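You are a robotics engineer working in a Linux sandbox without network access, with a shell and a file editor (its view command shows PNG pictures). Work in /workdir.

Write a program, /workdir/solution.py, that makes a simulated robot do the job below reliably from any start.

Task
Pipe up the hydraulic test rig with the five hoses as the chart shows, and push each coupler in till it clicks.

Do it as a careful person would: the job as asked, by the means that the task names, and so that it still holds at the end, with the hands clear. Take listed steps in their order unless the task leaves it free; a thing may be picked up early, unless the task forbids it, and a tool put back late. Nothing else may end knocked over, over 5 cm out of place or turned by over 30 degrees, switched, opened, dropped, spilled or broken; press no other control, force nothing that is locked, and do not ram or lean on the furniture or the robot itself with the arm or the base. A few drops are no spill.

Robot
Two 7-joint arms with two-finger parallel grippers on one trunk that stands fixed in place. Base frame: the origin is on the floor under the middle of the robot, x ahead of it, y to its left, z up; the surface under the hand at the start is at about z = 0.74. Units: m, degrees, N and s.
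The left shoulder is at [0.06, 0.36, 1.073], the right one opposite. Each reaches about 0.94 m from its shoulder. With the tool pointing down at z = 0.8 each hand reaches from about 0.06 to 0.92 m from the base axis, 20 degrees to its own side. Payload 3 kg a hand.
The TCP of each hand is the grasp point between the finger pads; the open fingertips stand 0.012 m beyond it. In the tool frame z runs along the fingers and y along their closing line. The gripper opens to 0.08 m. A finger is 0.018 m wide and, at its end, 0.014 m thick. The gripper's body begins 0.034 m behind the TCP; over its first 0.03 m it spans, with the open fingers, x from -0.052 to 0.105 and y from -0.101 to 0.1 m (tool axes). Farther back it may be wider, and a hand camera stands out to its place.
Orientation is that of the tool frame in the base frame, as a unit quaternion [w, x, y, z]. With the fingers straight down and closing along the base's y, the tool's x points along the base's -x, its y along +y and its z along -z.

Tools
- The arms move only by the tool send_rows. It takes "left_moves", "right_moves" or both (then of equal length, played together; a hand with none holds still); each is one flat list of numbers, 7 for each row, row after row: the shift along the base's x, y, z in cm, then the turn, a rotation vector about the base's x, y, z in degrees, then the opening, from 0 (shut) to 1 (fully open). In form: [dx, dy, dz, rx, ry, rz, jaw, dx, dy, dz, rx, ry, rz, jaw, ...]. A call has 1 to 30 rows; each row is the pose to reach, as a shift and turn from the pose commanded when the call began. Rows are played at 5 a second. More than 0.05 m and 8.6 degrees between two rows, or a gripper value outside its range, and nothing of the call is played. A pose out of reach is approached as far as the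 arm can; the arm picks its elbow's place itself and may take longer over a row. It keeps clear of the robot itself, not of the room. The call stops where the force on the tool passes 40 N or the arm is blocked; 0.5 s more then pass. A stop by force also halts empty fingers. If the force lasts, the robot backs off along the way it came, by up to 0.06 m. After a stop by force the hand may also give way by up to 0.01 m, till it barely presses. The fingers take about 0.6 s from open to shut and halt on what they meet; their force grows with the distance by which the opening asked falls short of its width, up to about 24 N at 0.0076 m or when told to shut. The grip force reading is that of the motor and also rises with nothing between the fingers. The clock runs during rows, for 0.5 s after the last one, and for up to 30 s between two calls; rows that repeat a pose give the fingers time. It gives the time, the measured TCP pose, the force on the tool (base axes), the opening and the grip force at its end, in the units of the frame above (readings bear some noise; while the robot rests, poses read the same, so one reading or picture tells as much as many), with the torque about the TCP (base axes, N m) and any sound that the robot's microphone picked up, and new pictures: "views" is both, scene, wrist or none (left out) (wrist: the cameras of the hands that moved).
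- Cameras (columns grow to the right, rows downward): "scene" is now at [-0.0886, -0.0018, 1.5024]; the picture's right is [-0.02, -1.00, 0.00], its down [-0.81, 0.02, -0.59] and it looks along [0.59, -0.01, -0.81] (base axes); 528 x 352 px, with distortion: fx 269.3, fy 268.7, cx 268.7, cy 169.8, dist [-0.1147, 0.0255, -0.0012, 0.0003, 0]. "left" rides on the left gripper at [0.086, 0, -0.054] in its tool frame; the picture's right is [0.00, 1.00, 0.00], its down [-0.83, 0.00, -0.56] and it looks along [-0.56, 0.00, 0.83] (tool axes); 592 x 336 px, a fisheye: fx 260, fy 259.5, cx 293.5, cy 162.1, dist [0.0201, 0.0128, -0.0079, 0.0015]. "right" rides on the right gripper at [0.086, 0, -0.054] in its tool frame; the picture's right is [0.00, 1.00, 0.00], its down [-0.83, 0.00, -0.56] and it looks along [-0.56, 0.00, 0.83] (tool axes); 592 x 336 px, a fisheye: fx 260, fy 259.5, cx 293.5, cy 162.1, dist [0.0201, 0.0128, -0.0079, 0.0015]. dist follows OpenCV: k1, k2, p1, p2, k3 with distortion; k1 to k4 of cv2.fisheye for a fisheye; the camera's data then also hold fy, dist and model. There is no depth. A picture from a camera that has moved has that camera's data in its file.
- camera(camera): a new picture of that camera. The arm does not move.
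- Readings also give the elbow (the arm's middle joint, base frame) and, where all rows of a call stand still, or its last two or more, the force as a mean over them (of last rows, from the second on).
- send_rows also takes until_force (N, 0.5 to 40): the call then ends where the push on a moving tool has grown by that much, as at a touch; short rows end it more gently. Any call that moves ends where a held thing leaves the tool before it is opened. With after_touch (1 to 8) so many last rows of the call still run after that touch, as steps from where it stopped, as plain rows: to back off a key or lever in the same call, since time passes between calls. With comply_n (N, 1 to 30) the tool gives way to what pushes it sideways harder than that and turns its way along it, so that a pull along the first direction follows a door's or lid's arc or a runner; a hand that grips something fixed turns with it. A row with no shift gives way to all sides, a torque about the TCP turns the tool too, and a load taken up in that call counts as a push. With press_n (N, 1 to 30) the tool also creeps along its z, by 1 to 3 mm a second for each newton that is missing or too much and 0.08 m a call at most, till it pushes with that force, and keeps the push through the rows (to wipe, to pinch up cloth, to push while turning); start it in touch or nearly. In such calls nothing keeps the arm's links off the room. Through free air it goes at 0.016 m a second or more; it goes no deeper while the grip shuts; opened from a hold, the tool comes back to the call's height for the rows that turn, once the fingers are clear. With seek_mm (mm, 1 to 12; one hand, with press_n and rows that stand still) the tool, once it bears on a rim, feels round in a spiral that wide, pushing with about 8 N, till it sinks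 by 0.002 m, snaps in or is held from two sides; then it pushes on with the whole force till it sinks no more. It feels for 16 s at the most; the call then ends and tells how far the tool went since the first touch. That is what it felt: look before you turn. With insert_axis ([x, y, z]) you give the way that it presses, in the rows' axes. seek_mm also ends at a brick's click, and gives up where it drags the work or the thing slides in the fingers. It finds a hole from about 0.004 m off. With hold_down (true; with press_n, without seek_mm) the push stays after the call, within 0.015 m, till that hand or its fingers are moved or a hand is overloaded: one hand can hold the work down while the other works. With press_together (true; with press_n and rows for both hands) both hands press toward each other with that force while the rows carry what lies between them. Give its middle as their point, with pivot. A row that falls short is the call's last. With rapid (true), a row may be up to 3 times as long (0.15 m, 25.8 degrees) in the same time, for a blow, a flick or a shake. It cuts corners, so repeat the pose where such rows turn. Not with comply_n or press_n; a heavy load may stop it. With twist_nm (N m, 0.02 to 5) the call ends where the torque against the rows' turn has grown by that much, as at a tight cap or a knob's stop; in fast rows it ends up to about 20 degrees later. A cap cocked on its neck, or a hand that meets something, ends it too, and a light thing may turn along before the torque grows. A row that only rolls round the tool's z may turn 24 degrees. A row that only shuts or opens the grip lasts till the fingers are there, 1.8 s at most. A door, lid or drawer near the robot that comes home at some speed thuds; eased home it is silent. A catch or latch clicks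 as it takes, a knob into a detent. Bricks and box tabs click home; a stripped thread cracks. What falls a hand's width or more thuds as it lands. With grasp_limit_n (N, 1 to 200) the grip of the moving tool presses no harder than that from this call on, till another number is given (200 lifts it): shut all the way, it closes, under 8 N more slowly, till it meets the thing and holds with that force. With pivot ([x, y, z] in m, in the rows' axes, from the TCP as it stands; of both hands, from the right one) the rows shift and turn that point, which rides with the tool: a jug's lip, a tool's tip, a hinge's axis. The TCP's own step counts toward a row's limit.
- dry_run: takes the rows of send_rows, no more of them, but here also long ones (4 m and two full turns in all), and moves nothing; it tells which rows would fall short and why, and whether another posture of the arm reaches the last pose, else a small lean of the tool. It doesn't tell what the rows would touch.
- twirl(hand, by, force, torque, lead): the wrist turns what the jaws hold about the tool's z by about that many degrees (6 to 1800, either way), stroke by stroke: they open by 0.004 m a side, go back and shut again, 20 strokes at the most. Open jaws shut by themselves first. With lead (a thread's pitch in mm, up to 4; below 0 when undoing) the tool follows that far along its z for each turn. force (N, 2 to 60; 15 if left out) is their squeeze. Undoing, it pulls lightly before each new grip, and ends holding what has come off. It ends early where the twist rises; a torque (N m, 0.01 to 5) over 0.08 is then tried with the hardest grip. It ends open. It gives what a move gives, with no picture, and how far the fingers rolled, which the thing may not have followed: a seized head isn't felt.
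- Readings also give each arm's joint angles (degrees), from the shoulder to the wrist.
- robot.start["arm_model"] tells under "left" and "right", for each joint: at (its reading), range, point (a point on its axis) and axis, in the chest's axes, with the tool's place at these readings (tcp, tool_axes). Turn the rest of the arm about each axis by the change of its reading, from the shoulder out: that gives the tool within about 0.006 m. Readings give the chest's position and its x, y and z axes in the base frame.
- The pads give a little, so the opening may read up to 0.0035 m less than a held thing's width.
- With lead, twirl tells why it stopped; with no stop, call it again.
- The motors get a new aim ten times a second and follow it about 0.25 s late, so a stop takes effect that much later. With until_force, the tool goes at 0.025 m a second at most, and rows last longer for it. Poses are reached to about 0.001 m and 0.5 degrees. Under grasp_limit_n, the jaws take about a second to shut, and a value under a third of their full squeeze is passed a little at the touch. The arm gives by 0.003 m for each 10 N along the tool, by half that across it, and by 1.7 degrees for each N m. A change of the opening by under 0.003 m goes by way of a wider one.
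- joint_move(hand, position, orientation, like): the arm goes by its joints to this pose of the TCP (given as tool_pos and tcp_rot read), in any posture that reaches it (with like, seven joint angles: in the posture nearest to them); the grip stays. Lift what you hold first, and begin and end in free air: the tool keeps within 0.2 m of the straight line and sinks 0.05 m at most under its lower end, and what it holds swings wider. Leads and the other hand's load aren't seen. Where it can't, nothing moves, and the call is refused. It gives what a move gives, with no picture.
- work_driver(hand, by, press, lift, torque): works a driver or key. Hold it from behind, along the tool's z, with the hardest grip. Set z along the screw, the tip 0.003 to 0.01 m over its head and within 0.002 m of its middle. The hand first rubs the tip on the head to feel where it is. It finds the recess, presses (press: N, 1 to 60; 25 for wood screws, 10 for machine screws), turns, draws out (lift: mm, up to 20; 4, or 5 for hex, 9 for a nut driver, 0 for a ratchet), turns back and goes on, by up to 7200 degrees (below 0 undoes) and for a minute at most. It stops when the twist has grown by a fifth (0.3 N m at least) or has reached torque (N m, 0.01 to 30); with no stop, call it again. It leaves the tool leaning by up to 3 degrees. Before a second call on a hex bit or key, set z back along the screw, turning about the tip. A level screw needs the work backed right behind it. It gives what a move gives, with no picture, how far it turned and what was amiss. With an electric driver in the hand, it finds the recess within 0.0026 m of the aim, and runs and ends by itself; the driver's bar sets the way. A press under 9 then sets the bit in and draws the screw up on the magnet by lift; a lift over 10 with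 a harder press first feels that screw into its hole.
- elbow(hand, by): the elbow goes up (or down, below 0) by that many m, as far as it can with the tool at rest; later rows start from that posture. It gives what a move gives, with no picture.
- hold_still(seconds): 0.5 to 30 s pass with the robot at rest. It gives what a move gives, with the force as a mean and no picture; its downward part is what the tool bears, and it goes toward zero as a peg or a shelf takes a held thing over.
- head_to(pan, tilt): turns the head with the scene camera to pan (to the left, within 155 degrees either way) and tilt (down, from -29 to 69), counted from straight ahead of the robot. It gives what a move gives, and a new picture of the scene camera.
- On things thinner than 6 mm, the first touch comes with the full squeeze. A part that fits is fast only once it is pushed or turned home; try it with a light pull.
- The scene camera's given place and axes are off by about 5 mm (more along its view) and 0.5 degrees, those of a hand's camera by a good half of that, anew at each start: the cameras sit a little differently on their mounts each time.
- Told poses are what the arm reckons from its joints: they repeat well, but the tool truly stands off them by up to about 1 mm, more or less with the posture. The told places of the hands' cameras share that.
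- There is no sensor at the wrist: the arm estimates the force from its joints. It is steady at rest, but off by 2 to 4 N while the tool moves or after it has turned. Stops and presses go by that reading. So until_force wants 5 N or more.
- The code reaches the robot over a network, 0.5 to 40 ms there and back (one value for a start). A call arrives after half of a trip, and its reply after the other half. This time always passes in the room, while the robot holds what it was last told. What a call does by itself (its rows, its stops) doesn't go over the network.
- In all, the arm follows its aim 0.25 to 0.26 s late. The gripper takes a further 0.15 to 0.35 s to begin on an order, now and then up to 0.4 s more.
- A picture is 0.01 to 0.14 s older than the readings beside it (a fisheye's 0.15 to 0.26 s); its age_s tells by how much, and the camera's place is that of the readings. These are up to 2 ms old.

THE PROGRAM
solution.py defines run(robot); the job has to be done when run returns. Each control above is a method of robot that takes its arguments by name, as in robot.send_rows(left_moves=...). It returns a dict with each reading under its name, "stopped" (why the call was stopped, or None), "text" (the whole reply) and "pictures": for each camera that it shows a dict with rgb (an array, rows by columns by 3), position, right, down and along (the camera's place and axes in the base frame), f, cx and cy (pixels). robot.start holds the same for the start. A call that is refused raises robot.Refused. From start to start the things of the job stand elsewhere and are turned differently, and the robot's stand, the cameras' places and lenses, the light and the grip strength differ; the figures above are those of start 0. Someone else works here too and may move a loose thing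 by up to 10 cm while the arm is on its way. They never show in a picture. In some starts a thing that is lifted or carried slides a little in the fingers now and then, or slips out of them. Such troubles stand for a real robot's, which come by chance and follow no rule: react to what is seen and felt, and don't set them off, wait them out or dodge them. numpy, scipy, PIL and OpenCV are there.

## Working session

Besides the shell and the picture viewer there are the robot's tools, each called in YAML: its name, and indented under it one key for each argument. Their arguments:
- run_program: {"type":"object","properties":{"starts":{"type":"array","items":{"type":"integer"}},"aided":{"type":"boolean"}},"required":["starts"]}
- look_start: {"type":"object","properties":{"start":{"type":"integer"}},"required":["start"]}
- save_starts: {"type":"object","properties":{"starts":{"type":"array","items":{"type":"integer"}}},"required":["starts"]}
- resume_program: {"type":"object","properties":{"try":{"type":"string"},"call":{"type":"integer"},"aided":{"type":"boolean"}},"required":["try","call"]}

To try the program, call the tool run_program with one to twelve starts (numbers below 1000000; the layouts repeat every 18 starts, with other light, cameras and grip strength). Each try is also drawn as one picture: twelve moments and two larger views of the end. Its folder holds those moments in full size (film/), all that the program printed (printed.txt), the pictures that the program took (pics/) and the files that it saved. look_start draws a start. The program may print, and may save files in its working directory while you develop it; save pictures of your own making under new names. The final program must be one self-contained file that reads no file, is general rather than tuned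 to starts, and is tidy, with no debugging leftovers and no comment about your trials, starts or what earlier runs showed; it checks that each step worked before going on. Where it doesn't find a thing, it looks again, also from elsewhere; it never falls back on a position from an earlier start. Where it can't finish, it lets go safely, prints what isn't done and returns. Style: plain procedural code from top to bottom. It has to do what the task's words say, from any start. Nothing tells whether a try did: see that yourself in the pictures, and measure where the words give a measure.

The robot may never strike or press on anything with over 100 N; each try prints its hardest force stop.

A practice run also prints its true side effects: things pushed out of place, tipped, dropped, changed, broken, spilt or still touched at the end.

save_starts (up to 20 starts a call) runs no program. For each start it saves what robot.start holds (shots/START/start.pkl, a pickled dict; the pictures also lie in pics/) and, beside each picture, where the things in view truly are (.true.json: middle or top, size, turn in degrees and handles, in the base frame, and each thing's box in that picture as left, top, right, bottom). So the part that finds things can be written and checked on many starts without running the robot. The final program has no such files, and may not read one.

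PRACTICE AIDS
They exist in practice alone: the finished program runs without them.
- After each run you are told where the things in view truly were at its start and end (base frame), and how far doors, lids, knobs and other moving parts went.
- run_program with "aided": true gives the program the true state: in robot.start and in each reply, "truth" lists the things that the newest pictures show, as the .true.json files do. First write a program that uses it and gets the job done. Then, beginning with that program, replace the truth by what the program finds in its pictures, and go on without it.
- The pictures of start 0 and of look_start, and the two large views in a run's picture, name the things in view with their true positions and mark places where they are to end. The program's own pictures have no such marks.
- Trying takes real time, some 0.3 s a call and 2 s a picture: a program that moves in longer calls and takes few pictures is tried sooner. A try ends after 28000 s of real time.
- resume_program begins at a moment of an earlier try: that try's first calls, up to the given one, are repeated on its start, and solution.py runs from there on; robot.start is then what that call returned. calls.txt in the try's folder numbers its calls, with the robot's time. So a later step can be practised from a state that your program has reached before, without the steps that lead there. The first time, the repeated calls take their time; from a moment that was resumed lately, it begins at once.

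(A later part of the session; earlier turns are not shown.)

```bash
cd /workdir && wc -l src/* && cat src/00_head.py src/10_geometry.py src/20_rig.py
```

```text
   71 src/00_head.py
  116 src/10_geometry.py
  141 src/20_rig.py
  155 src/30_hoses.py
   93 src/35_coupler.py
  208 src/40_arms.py
  258 src/50_plans.py
  263 src/60_steps.py
 1305 total
"""Pipes up the hydraulic test rig: reads the chart, then plugs in both couplers of each hose."""

import itertools

import cv2
import numpy as np
from scipy import ndimage
from scipy.optimize import least_squares
from scipy.spatial import cKDTree
from scipy.spatial.transform import Rotation as Rot

X, Y, Z = np.eye(3)
TABLE_Z = 0.74
HANDS = ("left", "right")
COLOURS = ("blue", "red", "yellow", "green", "black")

# The rig in its own frame: the origin lies on the table under the valve's middle port, x runs
# into the port face and y to the left. A part is x from, to, y from, to, z from, to, and a colour.
RIG_PARTS = [
    ((-0.003, 0.118, -0.370, 0.290, 0.000, 0.006), (45, 47, 52)),      # base plate
    ((0.000, 0.072, 0.205, 0.275, 0.000, 0.098), (170, 172, 178)),     # tank
    ((0.024, 0.046, 0.229, 0.251, 0.098, 0.107), (50, 52, 58)),        # its cap
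    ((0.000, 0.050, 0.147, 0.193, 0.000, 0.078), (170, 130, 35)),      # pump
    ((0.050, 0.108, 0.153, 0.187, 0.000, 0.068), (130, 30, 30)),       # its motor
    ((0.000, 0.060, -0.095, 0.095, 0.000, 0.078), (165, 166, 172)),    # valve
    ((0.022, 0.038, -0.026, -0.011, 0.078, 0.090), (170, 135, 50)),    # its two levers
    ((0.022, 0.038, -0.082, -0.066, 0.078, 0.090), (170, 135, 50)),
    ((0.000, 0.060, -0.169, -0.133, 0.000, 0.078), (80, 86, 98)),      # boom ram's two feet
    ((0.000, 0.060, -0.239, -0.203, 0.000, 0.078), (80, 86, 98)),
    ((0.015, 0.040, -0.246, -0.126, 0.078, 0.102), (205, 160, 40)),    # its barrel
    ((0.018, 0.038, -0.300, -0.246, 0.082, 0.099), (110, 115, 125)),   # its rod
    ((0.000, 0.060, -0.346, -0.306, 0.000, 0.078), (80, 86, 98)),      # tipper's foot
    ((0.012, 0.040, -0.340, -0.312, 0.078, 0.130), (50, 50, 55)),      # its barrel
    ((0.016, 0.036, -0.336, -0.316, 0.130, 0.158), (150, 150, 155)),   # its rod
]
RIG_BOXES = np.array([part[0] for part in RIG_PARTS])
PORT_NAMES = ("TANK", "PUMP", "T", "P", "A", "B", "C", "UP", "DOWN", "TIP")
PORTS = np.array([[0.0, y, 0.049] for y in
                  (0.239, 0.169, 0.074, 0.037, 0.0, -0.037, -0.074, -0.151, -0.221, -0.326)])

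# The bench that the rig is bolted to, and the room behind it where the chart and cartons stand, in the rig's frame.
BENCH_FRONT, BENCH_LEFT, BENCH_RIGHT = -0.265, 0.550, -0.630
MAP_X, MAP_Y = np.arange(-0.28, 0.12, 0.001), np.arange(BENCH_RIGHT, BENCH_LEFT, 0.001)
BACK_BOXES = np.array([(0.12, 0.50, -0.42, 0.29, 0.0, 0.27), (0.24, 0.50, BENCH_RIGHT, BENCH_LEFT, 0.0, 0.15)])

# The hand in the tool frame: body, front box, camera, its bracket and the wrist.
HAND_BOXES = np.array([(-0.019, 0.019, -0.102, 0.102, -0.105, -0.035), (-0.052, -0.019, -0.017, 0.017, -0.082, -0.043),
                       (0.077, 0.106, -0.013, 0.013, -0.080, -0.049), (0.019, 0.090, -0.005, 0.005, -0.100, -0.068),
                       (-0.045, 0.045, -0.085, 0.085, -0.160, -0.105)])
FINGERTIP = 0.012
CAMERA_P = np.array([0.0863, 0.0, -0.0537])
CAMERA_R = np.array([[0.0, -0.82741, -0.5616], [1.0, 0.0, 0.0], [0.0, -0.5616, 0.82741]])

# The grip: the tool's tilt, the TCP behind the sleeve's middle and over the bench, and the opening.
TILT, GRIP_BACK, GRIP_Z, GAPE = 10.0, 0.005, 0.0140, 0.025
OVER = 0.115

# The hoses: their colours as shares of the bench's, and their lengths from sleeve to sleeve.
SHARES = np.array([(0.33, 0.52, 0.95), (1.12, 0.33, 0.31), (1.27, 1.06, 0.23), (0.34, 0.77, 0.42)])
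LENGTHS = dict(blue=0.31, red=0.29, yellow=0.30, green=0.32, black=0.37)

# A coupler along its axis, from the middle of its six-sided sleeve, and that axis over the bench.
TIP_END, SLEEVE_END, FERRULE_END = 0.020, 0.010, -0.0195
TIP_RADIUS, SLEEVE_RADIUS, FERRULE_RADIUS = 0.0025, 0.0075, 0.0038
AXIS_Z = 0.0065

world = {}


class Failed(Exception):
    """A step did not work."""


# ---------------------------------------------------------------- geometry and cameras

def unit(v):
    v = np.asarray(v, float)
    return v / (np.linalg.norm(v, axis=-1, keepdims=True) + 1e-12)


def norm(v):
    return np.linalg.norm(v, axis=-1)


def wrap(deg):
    return (deg + 180.0) % 360.0 - 180.0


def turn(axis, deg):
    return Rot.from_rotvec(unit(axis) * np.radians(deg)).as_matrix()


def heading(yaw):
    return np.array([np.cos(np.radians(yaw)), np.sin(np.radians(yaw)), 0.0])


def yaw_of(v):
    return float(np.degrees(np.arctan2(v[1], v[0])))


def at_height(p, z):
    return np.array([p[0], p[1], z])


def tool_axes(yaw, tilt=0.0, roll=0.0):
    """Fingers down, the hand camera looking along yaw; tilt swings the fingertips ahead."""
    return turn(Z, yaw) @ turn(X, roll) @ turn(Y, -tilt) @ np.diag([-1.0, 1.0, -1.0])


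def as_view(pic):
    u, _, vt = np.linalg.svd(np.array([pic["right"], pic["down"], pic["along"]], float).T)
    return dict(rgb=np.asarray(pic["rgb"], np.float32), p=np.array(pic["position"], float), R=u @ vt,
                f=np.array([pic["f"], pic.get("fy", pic["f"])]), c=np.array([pic["cx"], pic["cy"]]),
                k=np.array(pic.get("dist", np.zeros(5)), float), fisheye=pic.get("model") == "fisheye")


def remounted(view, mount):
    """The view with its camera shifted and turned by mount, in the camera's own axes."""
    return dict(view, p=view["p"] + view["R"] @ mount[:3], R=view["R"] @ Rot.from_rotvec(mount[3:6]).as_matrix())


def project(view, points):
    q = (np.asarray(points, float) - view["p"]) @ view["R"]
    k = view["k"]
    if view["fisheye"]:
        r = np.hypot(q[..., 0], q[..., 1]) + 1e-12
        t = np.minimum(np.arctan2(r, q[..., 2]), 1.6)
        u = t * t
        s = t * (1 + u * (k[0] + u * (k[1] + u * (k[2] + u * k[3])))) / r
        x, y = q[..., 0] * s, q[..., 1] * s
    else:
        depth = np.maximum(q[..., 2], 1e-3)
        a, b = q[..., 0] / depth, q[..., 1] / depth
        r = a * a + b * b
        g = 1 + r * (k[0] + r * (k[1] + r * k[4]))
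        x = a * g + 2 * k[2] * a * b + k[3] * (r + 2 * a * a)
        y = b * g + k[2] * (r + 2 * b * b) + 2 * k[3] * a * b
    return np.stack([x, y], -1) * view["f"] + view["c"]


def rays(view, pixels):
    pixels = np.asarray(pixels, float)
    lens = np.array([[view["f"][0], 0, view["c"][0]], [0, view["f"][1], view["c"][1]], [0, 0, 1]])
    undo = cv2.fisheye.undistortPoints if view["fisheye"] else cv2.undistortPoints
    flat = undo(pixels.reshape(-1, 1, 2), lens, view["k"]).reshape(-1, 2)
    return (unit(np.c_[flat, np.ones(len(flat))]) @ view["R"].T).reshape(pixels.shape[:-1] + (3,))


def in_picture(view, pixels, margin=2):
    rows, cols = view["rgb"].shape[:2]
    inside = ((pixels[..., 0] > margin) & (pixels[..., 0] < cols - 1 - margin)
              & (pixels[..., 1] > margin) & (pixels[..., 1] < rows - 1 - margin))
    if view["fisheye"]:
        inside = inside & (norm(pixels - view["c"]) < 0.49 * cols - margin)
    return inside


def sample(image, pixels, how=cv2.INTER_LINEAR):
    """The image's values at a two-dimensional array of pixel positions."""
    pixels = np.clip(pixels, -1e4, 1e4).astype(np.float32)
    return cv2.remap(image, pixels[..., 0], pixels[..., 1], how, borderMode=cv2.BORDER_REPLICATE)


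def rays_hit_boxes(start, end, boxes, grow=0.0):
    """Whether the segments from start to end pass through any of the axis-parallel boxes."""
    way = end - start
    way = np.where(np.abs(way) < 1e-9, 1e-9, way)
    hit = np.zeros(way.shape[:-1], bool)
    for box in boxes:
        a, b = (box[0::2] - grow - start) / way, (box[1::2] + grow - start) / way
        enter, leave = np.minimum(a, b).max(-1), np.maximum(a, b).min(-1)
        hit |= (enter < leave) & (leave > 0) & (enter < 1)
    return hit


def gap_to_boxes(points, boxes):
    """Distance of each point to the nearest axis-parallel box, below zero inside one."""
    out = np.maximum(boxes[:, 0::2] - points[..., None, :], points[..., None, :] - boxes[:, 1::2])
    return (norm(np.maximum(out, 0)) + np.minimum(out.max(-1), 0)).min(-1)


def from_rig(points):
    return world["rig_p"] + np.asarray(points, float) @ turn(Z, world["rig_yaw"]).T


def to_rig(points):
    return (np.asarray(points, float) - world["rig_p"]) @ turn(Z, world["rig_yaw"])


# ---------------------------------------------------------------- finding the rig and the table

def colour_features(rgb):
    r, g, b = rgb[..., 0], rgb[..., 1], rgb[..., 2]
    return np.stack([(r + g + b) / 3, (r + g) / 2 - b, r - g], -1)


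def find_rig(view, near=None):
    """Slides the rig's model over the table; gives its best place, yaw and correlation."""
    points, colours = [], []
    for (x0, x1, y0, y1, z0, z1), colour in RIG_PARTS + [((-0.03, 0.13, -0.41, 0.33, -0.001, 0.0), (185,) * 3)]:
        xs, ys, zs = [lo + (hi - lo) * (np.arange(n) + 0.5) / n for lo, hi in ((x0, x1), (y0, y1), (z0, z1))
                      for n in [max(1, round((hi - lo) / 0.012))]]
        faces = [(x, y, z1 + 1e-4) for x in xs for y in ys] + [(x0 - 1e-4, y, z) for y in ys for z in zs]
        points += faces
        colours += [colour] * len(faces)
    points, colours = np.array(points), colour_features(np.array(colours, float))

    def best_of(poses, eye, stride, blur):
        seen = np.flatnonzero(~rays_hit_boxes(points, eye, RIG_BOXES))[::stride]
        model = colours[seen] - colours[seen].mean(0)
        image = colour_features(cv2.GaussianBlur(view["rgb"], (0, 0), blur))
        scores = []
        for part in np.array_split(poses, len(poses) // 1500 + 1):
            spin = Rot.from_euler("z", part[:, 2], degrees=True).as_matrix()
            placed = points[seen] @ spin.transpose(0, 2, 1) + np.c_[part[:, :2], np.full(len(part), TABLE_Z)][:, None]
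            got = sample(image, project(view, placed))
            got -= got.mean(1, keepdims=True)
            scores.append((got * model).sum((1, 2)) / np.sqrt((got ** 2 + 20).sum((1, 2)) * (model ** 2).sum()))
        scores = np.concatenate(scores)
        return poses[scores.argmax()], scores.max()

    pose = near
    if near is None:
        grid = itertools.product(np.arange(0.36, 0.9, 0.02), np.arange(-0.35, 0.45, 0.02), np.arange(-30, 31, 5.0))
        pose, _ = best_of(np.array(list(grid)), np.array([-0.65, 0.0, 0.76]), 5, 2.0)
    for size in (1.0, 0.3, 0.1):
        steps = np.array(list(itertools.product(range(-3, 4), repeat=3))) * [0.006, 0.006, 1.5]
        eye = (view["p"] - at_height(pose, TABLE_Z)) @ turn(Z, pose[2])
        pose, score = best_of(pose + size * steps, eye, 1, 0.7)
    return at_height(pose, TABLE_Z), float(pose[2]), float(score)


def soft_disc(radius, edge, blur):
    return 0.5 - 0.5 * np.tanh((radius - edge) / blur)


def find_ring(view, guess, reach):
    """Where the middle of the brass ring near guess meets the port face, or None."""
    ahead, side = heading(world["rig_yaw"]), heading(world["rig_yaw"] + 90)
    sight = guess - view["p"]
    if unit(sight) @ ahead < 0.55 or not in_picture(view, project(view, guess), 20):
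        return None
    blur = 0.9 * norm(sight) / view["f"][0]
    steps = 0.0004 * np.arange(-int(reach / 0.0004) - 17, int(reach / 0.0004) + 18)
    patch = sample(view["rgb"], project(view, guess + steps[None, :, None] * side + steps[:, None, None] * Z))
    warmth = (patch[..., 0] - patch[..., 2]) / (patch[..., 0] + patch[..., 2] + 20)
    radius = 0.0004 * np.hypot(*np.mgrid[-17:18, -17:18])
    match = cv2.matchTemplate(warmth, np.float32(1 - soft_disc(radius, 0.0042, blur)), cv2.TM_CCOEFF_NORMED,
                              mask=np.float32(radius < 0.0068))
    match = np.nan_to_num(match, posinf=0)
    row, col = np.unravel_index(match.argmax(), match.shape)
    if match.max() < 0.75:
        return None
    middle = guess + steps[col + 17] * side + steps[row + 17] * Z

    half = int(0.014 / blur) + 1
    pixels = np.mgrid[-half:half + 1, -half:half + 1].reshape(2, -1).T + project(view, middle).astype(int)
    pixels = pixels[in_picture(view, pixels, 0)]
    lines = rays(view, pixels)
    offsets = view["p"] - middle + lines * ((middle - view["p"]) @ ahead / (lines @ ahead))[:, None]
    keep = norm(offsets) < 0.010
    flat, colours = 1000 * offsets[keep] @ np.c_[side, Z], view["rgb"][pixels[keep, 1], pixels[keep, 0]]

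    def misfit(q):
        r = norm(flat - q[:2])
        discs = np.stack([np.ones_like(r)] + [soft_disc(r, edge * q[2], 1000 * blur * q[3])
                                              for edge in (3.2, 4.3, 7.4)], 1)
        return (colours - discs @ np.linalg.lstsq(discs, colours, rcond=None)[0]).ravel()

    fit = least_squares(misfit, [0.01, 0.01, 1, 1], loss="soft_l1", f_scale=6,
                        bounds=([-2, -2, 0.85, 0.4], [2, 2, 1.15, 2.5]), max_nfev=15)
    if norm(fit.x[:2]) > 1.2 or np.median(np.abs(fit.fun)) > 9:
        return None
    return middle + (fit.x[0] * side + fit.x[1] * Z) / 1000


def fit_ports(views):
    """Sets the rig's place from the rings in these views; gives how many of them agree."""
    seen = []
    for view in views:
        for port in PORTS:
            ring = find_ring(view, from_rig(port), 0.010)
            if ring is not None:
                seen.append((view, port, project(view, ring)))
    if len(seen) < 4:
        return 0
    before = np.r_[world["rig_p"], world["rig_yaw"]]

    def misfit(q):
        return np.concatenate([project(view, q[:3] + turn(Z, q[3]) @ port) - pixel for view, port, pixel in seen])

    fit = least_squares(misfit, before, loss="cauchy", x_scale=[0.001, 0.001, 0.001, 0.2])
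    agree = int((norm(fit.fun.reshape(-1, 2)) < 2.5).sum())
    if agree >= 4:
        world.update(rig_p=fit.x[:3], rig_yaw=float(fit.x[3]))
    dbg('ports', fit.x.round(4), [(round(s[1][1], 3), *e.round(1).tolist()) for s, e in zip(seen, fit.fun.reshape(-1, 2))])
    return agree


def find_mount(view, width):
    """How a hand camera really sits, from the outlines of the two finger pads; None if unclear."""
    view = dict(view, p=CAMERA_P, R=CAMERA_R)
    outline = [((0.0088, 0.0015, 0.0104), (0.0088, 0.0070, 0.0104), Z),
               ((0.0088, 0.0096, -0.0015), (0.0088, 0.0096, 0.0084), Y),
               ((0.0068, 0.0087, -0.0045), (-0.0068, 0.0087, -0.0045), Y),
               ((-0.0088, 0.0010, -0.0045), (-0.0088, 0.0060, -0.0045), -Z)]
    points = np.array([(np.linspace(a, b, 8) + Y * width / 2) * [1, s, 1] for s in (1, -1) for a, b, _ in outline])
    outward = np.array([[out * [1, s, 1]] for s in (1, -1) for _, _, out in outline])
    pixels = project(view, points)
    normals = unit(np.gradient(pixels, axis=1))[..., ::-1] * [-1, 1]
    normals *= np.sign(((project(view, points + 0.001 * outward) - pixels) * normals).sum(-1, keepdims=True))
    points, normals = points.reshape(-1, 3), normals.reshape(-1, 2)
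    grey = cv2.GaussianBlur(view["rgb"].mean(-1), (0, 0), 0.8)
    across = np.arange(-0.009, 0.0091, 0.0006)
    shifts = np.array(list(itertools.product(across, across, np.arange(-0.015, 0.0151, 0.0015))))
    pixels = project(view, points - (shifts @ CAMERA_R.T)[:, None])
    best = np.clip(sample(grey, pixels + 2.5 * normals) - sample(grey, pixels - 2.5 * normals), -20, 60).mean(1).argmax()
    lines = pixels[best][:, None] + np.arange(-3, 3.01, 0.1)[:, None] * normals[:, None]
    rise = sample(grey, lines + normals[:, None], cv2.INTER_CUBIC) - sample(grey, lines - normals[:, None], cv2.INTER_CUBIC)
    edges, clear = lines[np.arange(len(lines)), rise.argmax(1)], rise.max(1) > 12

    def misfit(mount):
        off = ((project(remounted(view, mount), points) - edges) * normals).sum(1)[clear]
        return np.r_[off / 0.5, mount / [0.002, 0.002, 0.004, 0.004, 0.004, 0.004]]

    fit = least_squares(misfit, np.r_[shifts[best], 0, 0, 0], loss="soft_l1", x_scale=0.001)
    dbg('mount', (fit.x * 1e3).round(2), (np.abs(fit.fun[:-6]) < 1.2).sum())
    return fit.x if (np.abs(fit.fun[:-6]) < 1.2).sum() >= 44 else None
```

```bash
cd /workdir && cat src/30_hoses.py src/35_coupler.py
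```

```text
# ---------------------------------------------------------------- reading the chart, finding the hoses

def hidden_by_hand(view, points):
    """Whether the view's own fingers or palm stand between its camera and the points."""
    half = view["width"] / 2
    boxes = [(-0.012, 0.012, *sorted((s * (half - 0.003), s * (half + wide))), -0.04, far)
             for s in (1, -1) for wide, far in ((0.019, 0.015), (0.040, -0.012))]
    boxes.append((-0.022, 0.022, -0.105, 0.105, -0.06, -0.032))
    eye, points = [(p - view["tool_p"]) @ view["tool_R"] for p in (view["p"], points)]
    return rays_hit_boxes(eye, points, np.array(boxes))


def against_ground(picture, seen):
    """Each pixel's colour as a share of that of the plain ground around it."""
    ground = np.median(picture[seen], 0) if seen.any() else np.ones(3, np.float32)
    for _ in range(2):
        ground = np.float32(cv2.medianBlur(np.uint8(np.where(seen[..., None], picture, ground)), 51))
        plain = (seen & (np.abs(picture - ground).max(-1) < 0.2 * ground.max(-1)))[..., None]
        weight = np.float32(plain) + 1e-3
        ground = cv2.blur(np.where(plain, picture, ground) * weight, (41, 41)) / cv2.blur(weight, (41, 41))[..., None]
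    return np.where(seen[..., None], (picture + 1) / (ground + 1), 1)


def colour_cover(share):
    """How much of each pixel each of the five hose colours covers; brass counts as yellow."""
    tint, pure = [(s - s.mean(-1, keepdims=True)) / np.maximum(s.max(-1, keepdims=True), 0.5) for s in (share, SHARES)]
    toward = tint @ unit(pure).T
    cover = np.clip(np.where(toward == toward.max(-1, keepdims=True), 1.25 * toward / norm(pure) - 0.1, 0), 0, 1)
    black = np.clip((0.68 - share.max(-1)) / 0.33, 0, 1) * np.clip(1.3 - 3 * cover.max(-1), 0, 1)
    return np.float32(np.concatenate([cover, black[..., None]], -1))


def read_chart(view):
    """The two ports of each colour, from the order of the ten lines that leave the chart's terminals."""
    side, down = np.arange(0.5, -0.5, -0.001), np.arange(-0.2, 0.2, 0.001)
    board = np.array([0.28, 0.0, 0.13]) + side[None, :, None] * Y + down[:, None, None] * (turn(Y, 36) @ -Z)
    pixels = project(view, from_rig(board))
    cover = colour_cover(against_ground(sample(view["rgb"], pixels), in_picture(view, pixels)))
    cover = ndimage.minimum_filter1d(cover, 9, axis=0)
    labels = np.where(cover.max(-1) > 0.4, cover.argmax(-1), -1)
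    votes, columns = {}, np.arange(len(side))
    for row, slope in itertools.product(range(0, len(down), 2), np.arange(-0.2, 0.21, 0.02)):
        line = labels[np.clip(row + slope * (columns - len(side) / 2), 0, len(down) - 1).astype(int), columns]
        cuts = np.flatnonzero(np.diff(line)) + 1
        strokes = [int(line[a]) for a, b in zip(cuts, cuts[1:]) if line[a] >= 0 and 3 <= b - a <= 14]
        for first in range(len(strokes) - 9):
            order = tuple(strokes[first:first + 10])
            if all(order.count(k) == 2 for k in range(5)) and len(set(order[2:7])) == 5:
                votes[order] = votes.get(order, 0) + 1
    dbg('chart', votes)
    order = max(votes, key=votes.get, default=None)
    if order is None or votes[order] < max(5, 0.7 * sum(votes.values())):
        return None
    return {colour: [port for port in range(10) if order[port] == k] for k, colour in enumerate(COLOURS)}


def bench_map(view, xs=MAP_X, ys=MAP_Y):
    """The hose colours on the bench from above, on a millimetre grid of the rig's frame."""
    grid = np.stack(np.meshgrid(xs, ys, [AXIS_Z], indexing="ij"), -1)[:, :, 0]
    coarse = grid[1::3, 1::3]
    seen = (in_picture(view, project(view, from_rig(coarse)), 4) & ~hidden_by_hand(view, from_rig(coarse))
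            & ~rays_hit_boxes(to_rig(view["p"]), coarse, RIG_BOXES, 0.004) & (coarse[..., 0] > BENCH_FRONT)
            & (coarse[..., 1] < BENCH_LEFT) & (coarse[..., 1] > BENCH_RIGHT + 0.012))
    seen = cv2.resize(np.uint8(seen), grid.shape[1::-1], interpolation=cv2.INTER_NEAREST) > 0
    picture = sample(view["rgb"], project(view, from_rig(grid)), cv2.INTER_CUBIC).clip(0, 255)
    return dict(cover=colour_cover(against_ground(picture, seen)), corner=np.array([xs[0], ys[0]]),
                range=np.where(seen, norm(grid - to_rig(view["p"])), np.inf))


def on_map(bench, points, layer="cover"):
    """A map's values at points of the rig's frame."""
    cells = np.rint((np.asarray(points)[..., :2] - bench["corner"]) * 1000).astype(int)
    cells = np.clip(cells, 0, np.array(bench[layer].shape[:2]) - 1)
    return bench[layer][cells[..., 0], cells[..., 1]]


def patch(along, across):
    """A grid of level points, from millimetres."""
    return np.array(list(itertools.product(along, across, [0]))) / 1000


def find_ends(bench):
    """The couplers that lie on a map: colour, the sleeve's middle and the way the tip points."""
    disc = np.float32(np.hypot(*np.mgrid[-7:8, -7:8]) < 6.6)
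    yaws = np.arange(-180, 180, 3.0)
    spins = Rot.from_euler("z", yaws, degrees=True).as_matrix().transpose(0, 2, 1)
    ends = []
    for k, colour in enumerate(COLOURS):
        thick = cv2.filter2D(bench["cover"][..., k], -1, disc / disc.sum())
        blobs, count = ndimage.label(thick > 0.72)
        for blob in range(1, count + 1):
            cells = np.argwhere(blobs == blob)
            p = at_height(bench["corner"] + np.average(cells, 0, thick[blobs == blob] - 0.7) / 1000, AXIS_Z)

            def cover(layer, along, across):
                return on_map(bench, p + patch(along, across) @ spins)[..., layer].reshape(len(yaws), len(along), -1)

            score = (cover(k, range(-9, 10, 2), range(-6, 7, 2)).mean((1, 2))
                     - cover(k, range(-16, 17, 2), (-13, -11, 11, 13)).mean((1, 2))
                     + 0.6 * cover(2, range(-19, -12), range(-2, 3)).mean((1, 2))
                     + 0.4 * cover(2, range(13, 20), range(-2, 3)).mean((1, 2))
                     + cover(k, range(-38, -23, 2), range(-3, 4)).max(2).mean(1)
                     - cover(k, range(26, 39, 2), range(-3, 4)).max(2).mean(1))
            if 12 < len(cells) < 520 and score.max() > 1.3:
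                ends.append(dict(colour=colour, p=p, yaw=float(yaws[score.argmax()]), score=float(score.max())))
    return ends


def follow_hose(bench, end):
    """Points along the hose behind a coupler, 5 mm apart, as far as it can be followed."""
    k = COLOURS.index(end["colour"])
    yaw, trail, lost = end["yaw"] + 180, [end["p"] - 0.02 * heading(end["yaw"])], 0
    bends = np.arange(-32, 33, 4.0)
    while len(trail) < (LENGTHS[end["colour"]] - 0.04) / 0.005 and lost < 9:
        ways = np.array([heading(yaw + bend) for bend in bends])
        cover = on_map(bench, trail[-1] + ways[:, None] * np.arange(0.003, 0.021, 0.002)[:, None])
        best = ((cover[..., k] + 0.3 * cover.max(-1)).mean(1) - (bends / 90) ** 2).argmax()
        yaw += bends[best]
        trail.append(trail[-1] + 0.005 * ways[best])
        lost = 0 if cover[best, :2, k].max() > 0.25 else lost + 1
    return np.array(trail[:len(trail) - lost])


def ports_of(colour, plugged):
    return [port for port in world["chart"][colour] if (port in world["plugged"]) == plugged]


def loose_ends(bench, colour):
    """A hose's unplugged ends; if no coupler shows, the place where the hose goes out of sight."""
    count, held = len(ports_of(colour, False)), ports_of(colour, True)
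    ends = sorted([end for end in bench["ends"] if end["colour"] == colour], key=lambda end: -end["score"])[:count]
    pieces, _ = ndimage.label(bench["cover"][..., COLOURS.index(colour)] > 0.5, np.ones((3, 3)))
    points = bench["corner"] + np.argwhere((pieces > 0) & (np.bincount(pieces.ravel())[pieces] > 150)) / 1000
    if ends or count == 0 or len(points) == 0:
        return ends
    last = points[norm(points - (PORTS[held[0], :2] if held else [-0.05, 0.0])).argmax()]
    yaw = yaw_of(last - points[norm(points - last) < 0.03].mean(0))
    return [dict(colour=colour, p=at_height(last, AXIS_Z) + 0.017 * heading(yaw), yaw=yaw, score=0.0)]


def map_hoses(views):
    """One map from several views, each place from the nearest, with the couplers and their hoses."""
    maps = [bench_map(view) for view in views]
    nearest = np.argmin([part["range"] for part in maps], 0)
    bench = dict(cover=np.choose(nearest[..., None], [part["cover"] for part in maps]), corner=maps[0]["corner"], ends=[])
    found = [(on_map(part, end["p"], "range") - 0.15 * end["score"], end) for part in maps for end in find_ends(part)]
    for _, end in sorted(found, key=lambda pair: pair[0]):
        twins = [other for other in bench["ends"] if other["colour"] == end["colour"] and norm(other["p"] - end["p"]) < 0.025]
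        confirmed = on_map(bench, end["p"] + patch(range(-4, 5), range(-4, 5)))[:, COLOURS.index(end["colour"])].mean() > 0.6
        if confirmed and not twins:
            bench["ends"].append(end)
    bench["ends"] = [dict(end, trail=follow_hose(bench, end)) for colour in COLOURS for end in loose_ends(bench, colour)]
    return bench


def coupler_outline(eye):
    """What an eye behind a coupler sees of it, in its own frame.

    That is: edges of four points, whether each turns brighter (1) or darker (-1) toward the tip,
    and points on the sleeve, on the brass and just beyond the sleeve.
    """
    def ring(along, radius, degrees):
        angle = np.radians(degrees)
        return np.stack([along + 0 * angle, radius * np.cos(angle), radius * np.sin(angle)], -1)

    def solid(points):
        x, out = points[..., 0], norm(points[..., 1:])
        flats = (points @ ring(0, 1, np.arange(30, 360, 60)).T).max(-1)
        return (((np.abs(x) < SLEEVE_END) & (flats < AXIS_Z - 1e-4)) | ((x > -0.03) & (x < 0.019) & (out < 0.0023))
                | ((x > FERRULE_END) & (x < 0) & (out < FERRULE_RADIUS - 1e-4)))

    def seen(points, start=0.001):
        return ~solid(points[..., None, :] + unit(eye - points)[..., None, :] * np.arange(start, 0.04, 0.001)[:, None]).any(-1)

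    def arcs(along, radius, middles):
        return [ring(along, radius, facing + middle + np.linspace(-23, 23, 4)) for middle in middles]

    def lines(starts, stops):
        return list(np.linspace(starts, stops, 6, axis=1)[:, 1:-1])

    facing = np.degrees(np.arctan2(eye[2], eye[1]))
    flanks, crown = facing + np.array([-90, 90]), facing + np.array([-40, 0, 40])
    front, rear = [ring(x, SLEEVE_RADIUS, np.arange(0, 420, 60)) for x in (SLEEVE_END, -SLEEVE_END)]
    groups = [(lines(front[:6], front[1:]) + lines(front[:6], rear[:6]) + arcs(0.019, TIP_RADIUS, (-30, 30)), 0),
              (lines(ring(FERRULE_END, FERRULE_RADIUS, flanks), ring(-SLEEVE_END, FERRULE_RADIUS, flanks)), 0),
              (lines(ring(0.015, TIP_RADIUS, flanks), ring(0.019, TIP_RADIUS, flanks)), 0),
              (arcs(FERRULE_END, FERRULE_RADIUS, (-120, -60, 0, 60, 120)), 0),
              (arcs(-SLEEVE_END, FERRULE_RADIUS, (-60, 0, 60)), -1), (lines(rear[:6], rear[1:]), 1)]
    edges = np.array([edge for group, _ in groups for edge in group])
    signs = np.array([sign for group, sign in groups for _ in group]) * (unit(edges.mean(1)[:, 1:]) @ unit(eye[1:]) > 0.7)
    sleeve = np.concatenate([ring(x, AXIS_Z, np.arange(30, 360, 60)) for x in np.linspace(-0.008, 0.008, 5)]
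                            + [ring(-SLEEVE_END, 0.0055, np.arange(0, 360, 30))])
    brass = np.concatenate([ring(FERRULE_END, 0.0031, facing + np.arange(-90, 91, 30)), ring(0.017, TIP_RADIUS, crown)]
                           + [ring(x, FERRULE_RADIUS, crown) for x in (-0.017, -0.013)])
    beyond = np.concatenate([ring(SLEEVE_END + 0.001, out, facing + np.arange(-30, 31, 10)) for out in (0.009, 0.011)])
    shown = seen(edges).all(1)
    return edges[shown], signs[shown], sleeve[seen(sleeve)], brass[seen(brass)], beyond[seen(beyond, -0.03)]


def fit_coupler(view, colour, p, R, spread, roll=0.0):
    """Fits a coupler's outline near the pose p, R; gives its pose and how well it matches.

    spread bounds the search: shifts along the coupler's axes in mm, and turns about them in degrees.
    """
    rgb = view["rgb"]
    share = cv2.GaussianBlur(rgb, (0, 0), 0.7) / (np.median(rgb[20:140, 150:-150], (0, 1)) + 1)
    tones = np.minimum(1.7 * colour_cover(share)[..., [COLOURS.index(colour), 2]], 1)
    if colour == "yellow":
        orange = np.clip(((share[..., 0] - share[..., 1]) / np.maximum(share[..., 0] - share[..., 2], 0.05) - 0.24) / 0.08, 0, 1)
        tones *= np.stack([1 - orange, orange], -1)
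    tones = cv2.GaussianBlur(tones, (0, 0), 0.8)
    random = np.random.default_rng(0)
    tries, best = random.uniform(-1, 1, (12000, 6)), (p, R @ turn(X, roll))
    for blur in (2.0, 1.7, 1.4, 1.2, 1.0, 0.9, 0.9, 0.9, 0.9):
        edges, signs, *patches = coupler_outline((view["p"] - best[0]) @ best[1])
        drawn = project(view, best[0] + edges @ best[1].T)
        strokes = np.gradient(drawn, axis=1)
        normals, weights = unit(strokes)[..., ::-1] * [-1, 1], np.sqrt(norm(strokes).sum(1))
        signs = signs * np.sign(normals.mean(1) @ (project(view, best[0] + 0.01 * best[1][:, 0]) - project(view, best[0])))
        places = p + (tries * spread)[:, :3] / 1000 @ R.T
        axes = R @ Rot.from_euler("xyz", (tries * spread)[:, 3:] + roll * X, degrees=True).as_matrix()
        rim, sleeve, brass, beyond = [project(view, places[:, None] + points.reshape(-1, 3) @ axes.transpose(0, 2, 1))
                                      for points in (edges, *patches)]
        smooth = np.log(cv2.GaussianBlur(rgb, (0, 0), blur) + 25)
        slope = sum(sample(cv2.Sobel(smooth, -1, 1 - k, k, scale=blur / 8), rim) * np.float32(normals[..., k]).reshape(-1, 1)
                    for k in (0, 1)).reshape(len(tries), -1, 4, 3).mean(2)
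        sharp = (np.log1p(norm(slope) / 0.02) * np.where(slope[..., :2].sum(-1) * signs < 0, -1, 1)) @ weights / weights.sum()
        paint = sample(tones, sleeve)[..., 0].mean(1) - 0.5 * sample(tones, beyond)[..., 0].mean(1)
        metal = sample(tones, brass)[..., 1].mean(1)
        ranks = np.argsort(0.06 * (tries ** 2).sum(1) - sharp - 0.4 * blur * (paint + metal))[:40]
        best, good = (places[ranks[0]], axes[ranks[0]]), tries[ranks]
        scatter = random.multivariate_normal(np.zeros(6), 0.5 * np.cov(good.T) + 1e-6 * np.eye(6), 1500)
        tries = np.r_[good, np.clip(good[random.integers(0, 20, 1500)] + scatter, -1.2, 1.2)]
    dbg('fit', colour, (good[0] * spread).round(1), 'sharp %.2f tone %.2f %.2f' % (sharp[ranks[0]], paint[ranks[0]], metal[ranks[0]]))
    return (*best, float((sharp * (paint + metal) / 2)[ranks[0]]))


def fit_held(view, colour, ahead):
    """The pose of a coupler that is held that far ahead of the TCP; a narrow grip bears on its flats."""
    R, roll = view["tool_R"] @ tool_axes(0, TILT).T, 30.0 * (view["width"] < 0.0127)
    p = view["tool_p"] + R @ [ahead, 0.0, AXIS_Z - GRIP_Z - 0.001]
    fits = [fit_coupler(view, colour, p, R, [0.3, 1.5, 6, 8, 10, 0.5], roll)]
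    rise = fits[0][1][:, 0] @ R[:, 2]
    if abs(rise) > 0.1:
        fits.append(fit_coupler(view, colour, p, R @ turn(Y, -20 * np.sign(rise)), [2, 1.5, 6, 8, 12, 0.5], roll))
    return fits[-1] if fits[-1][2] > fits[0][2] + 0.15 else fits[0]
```

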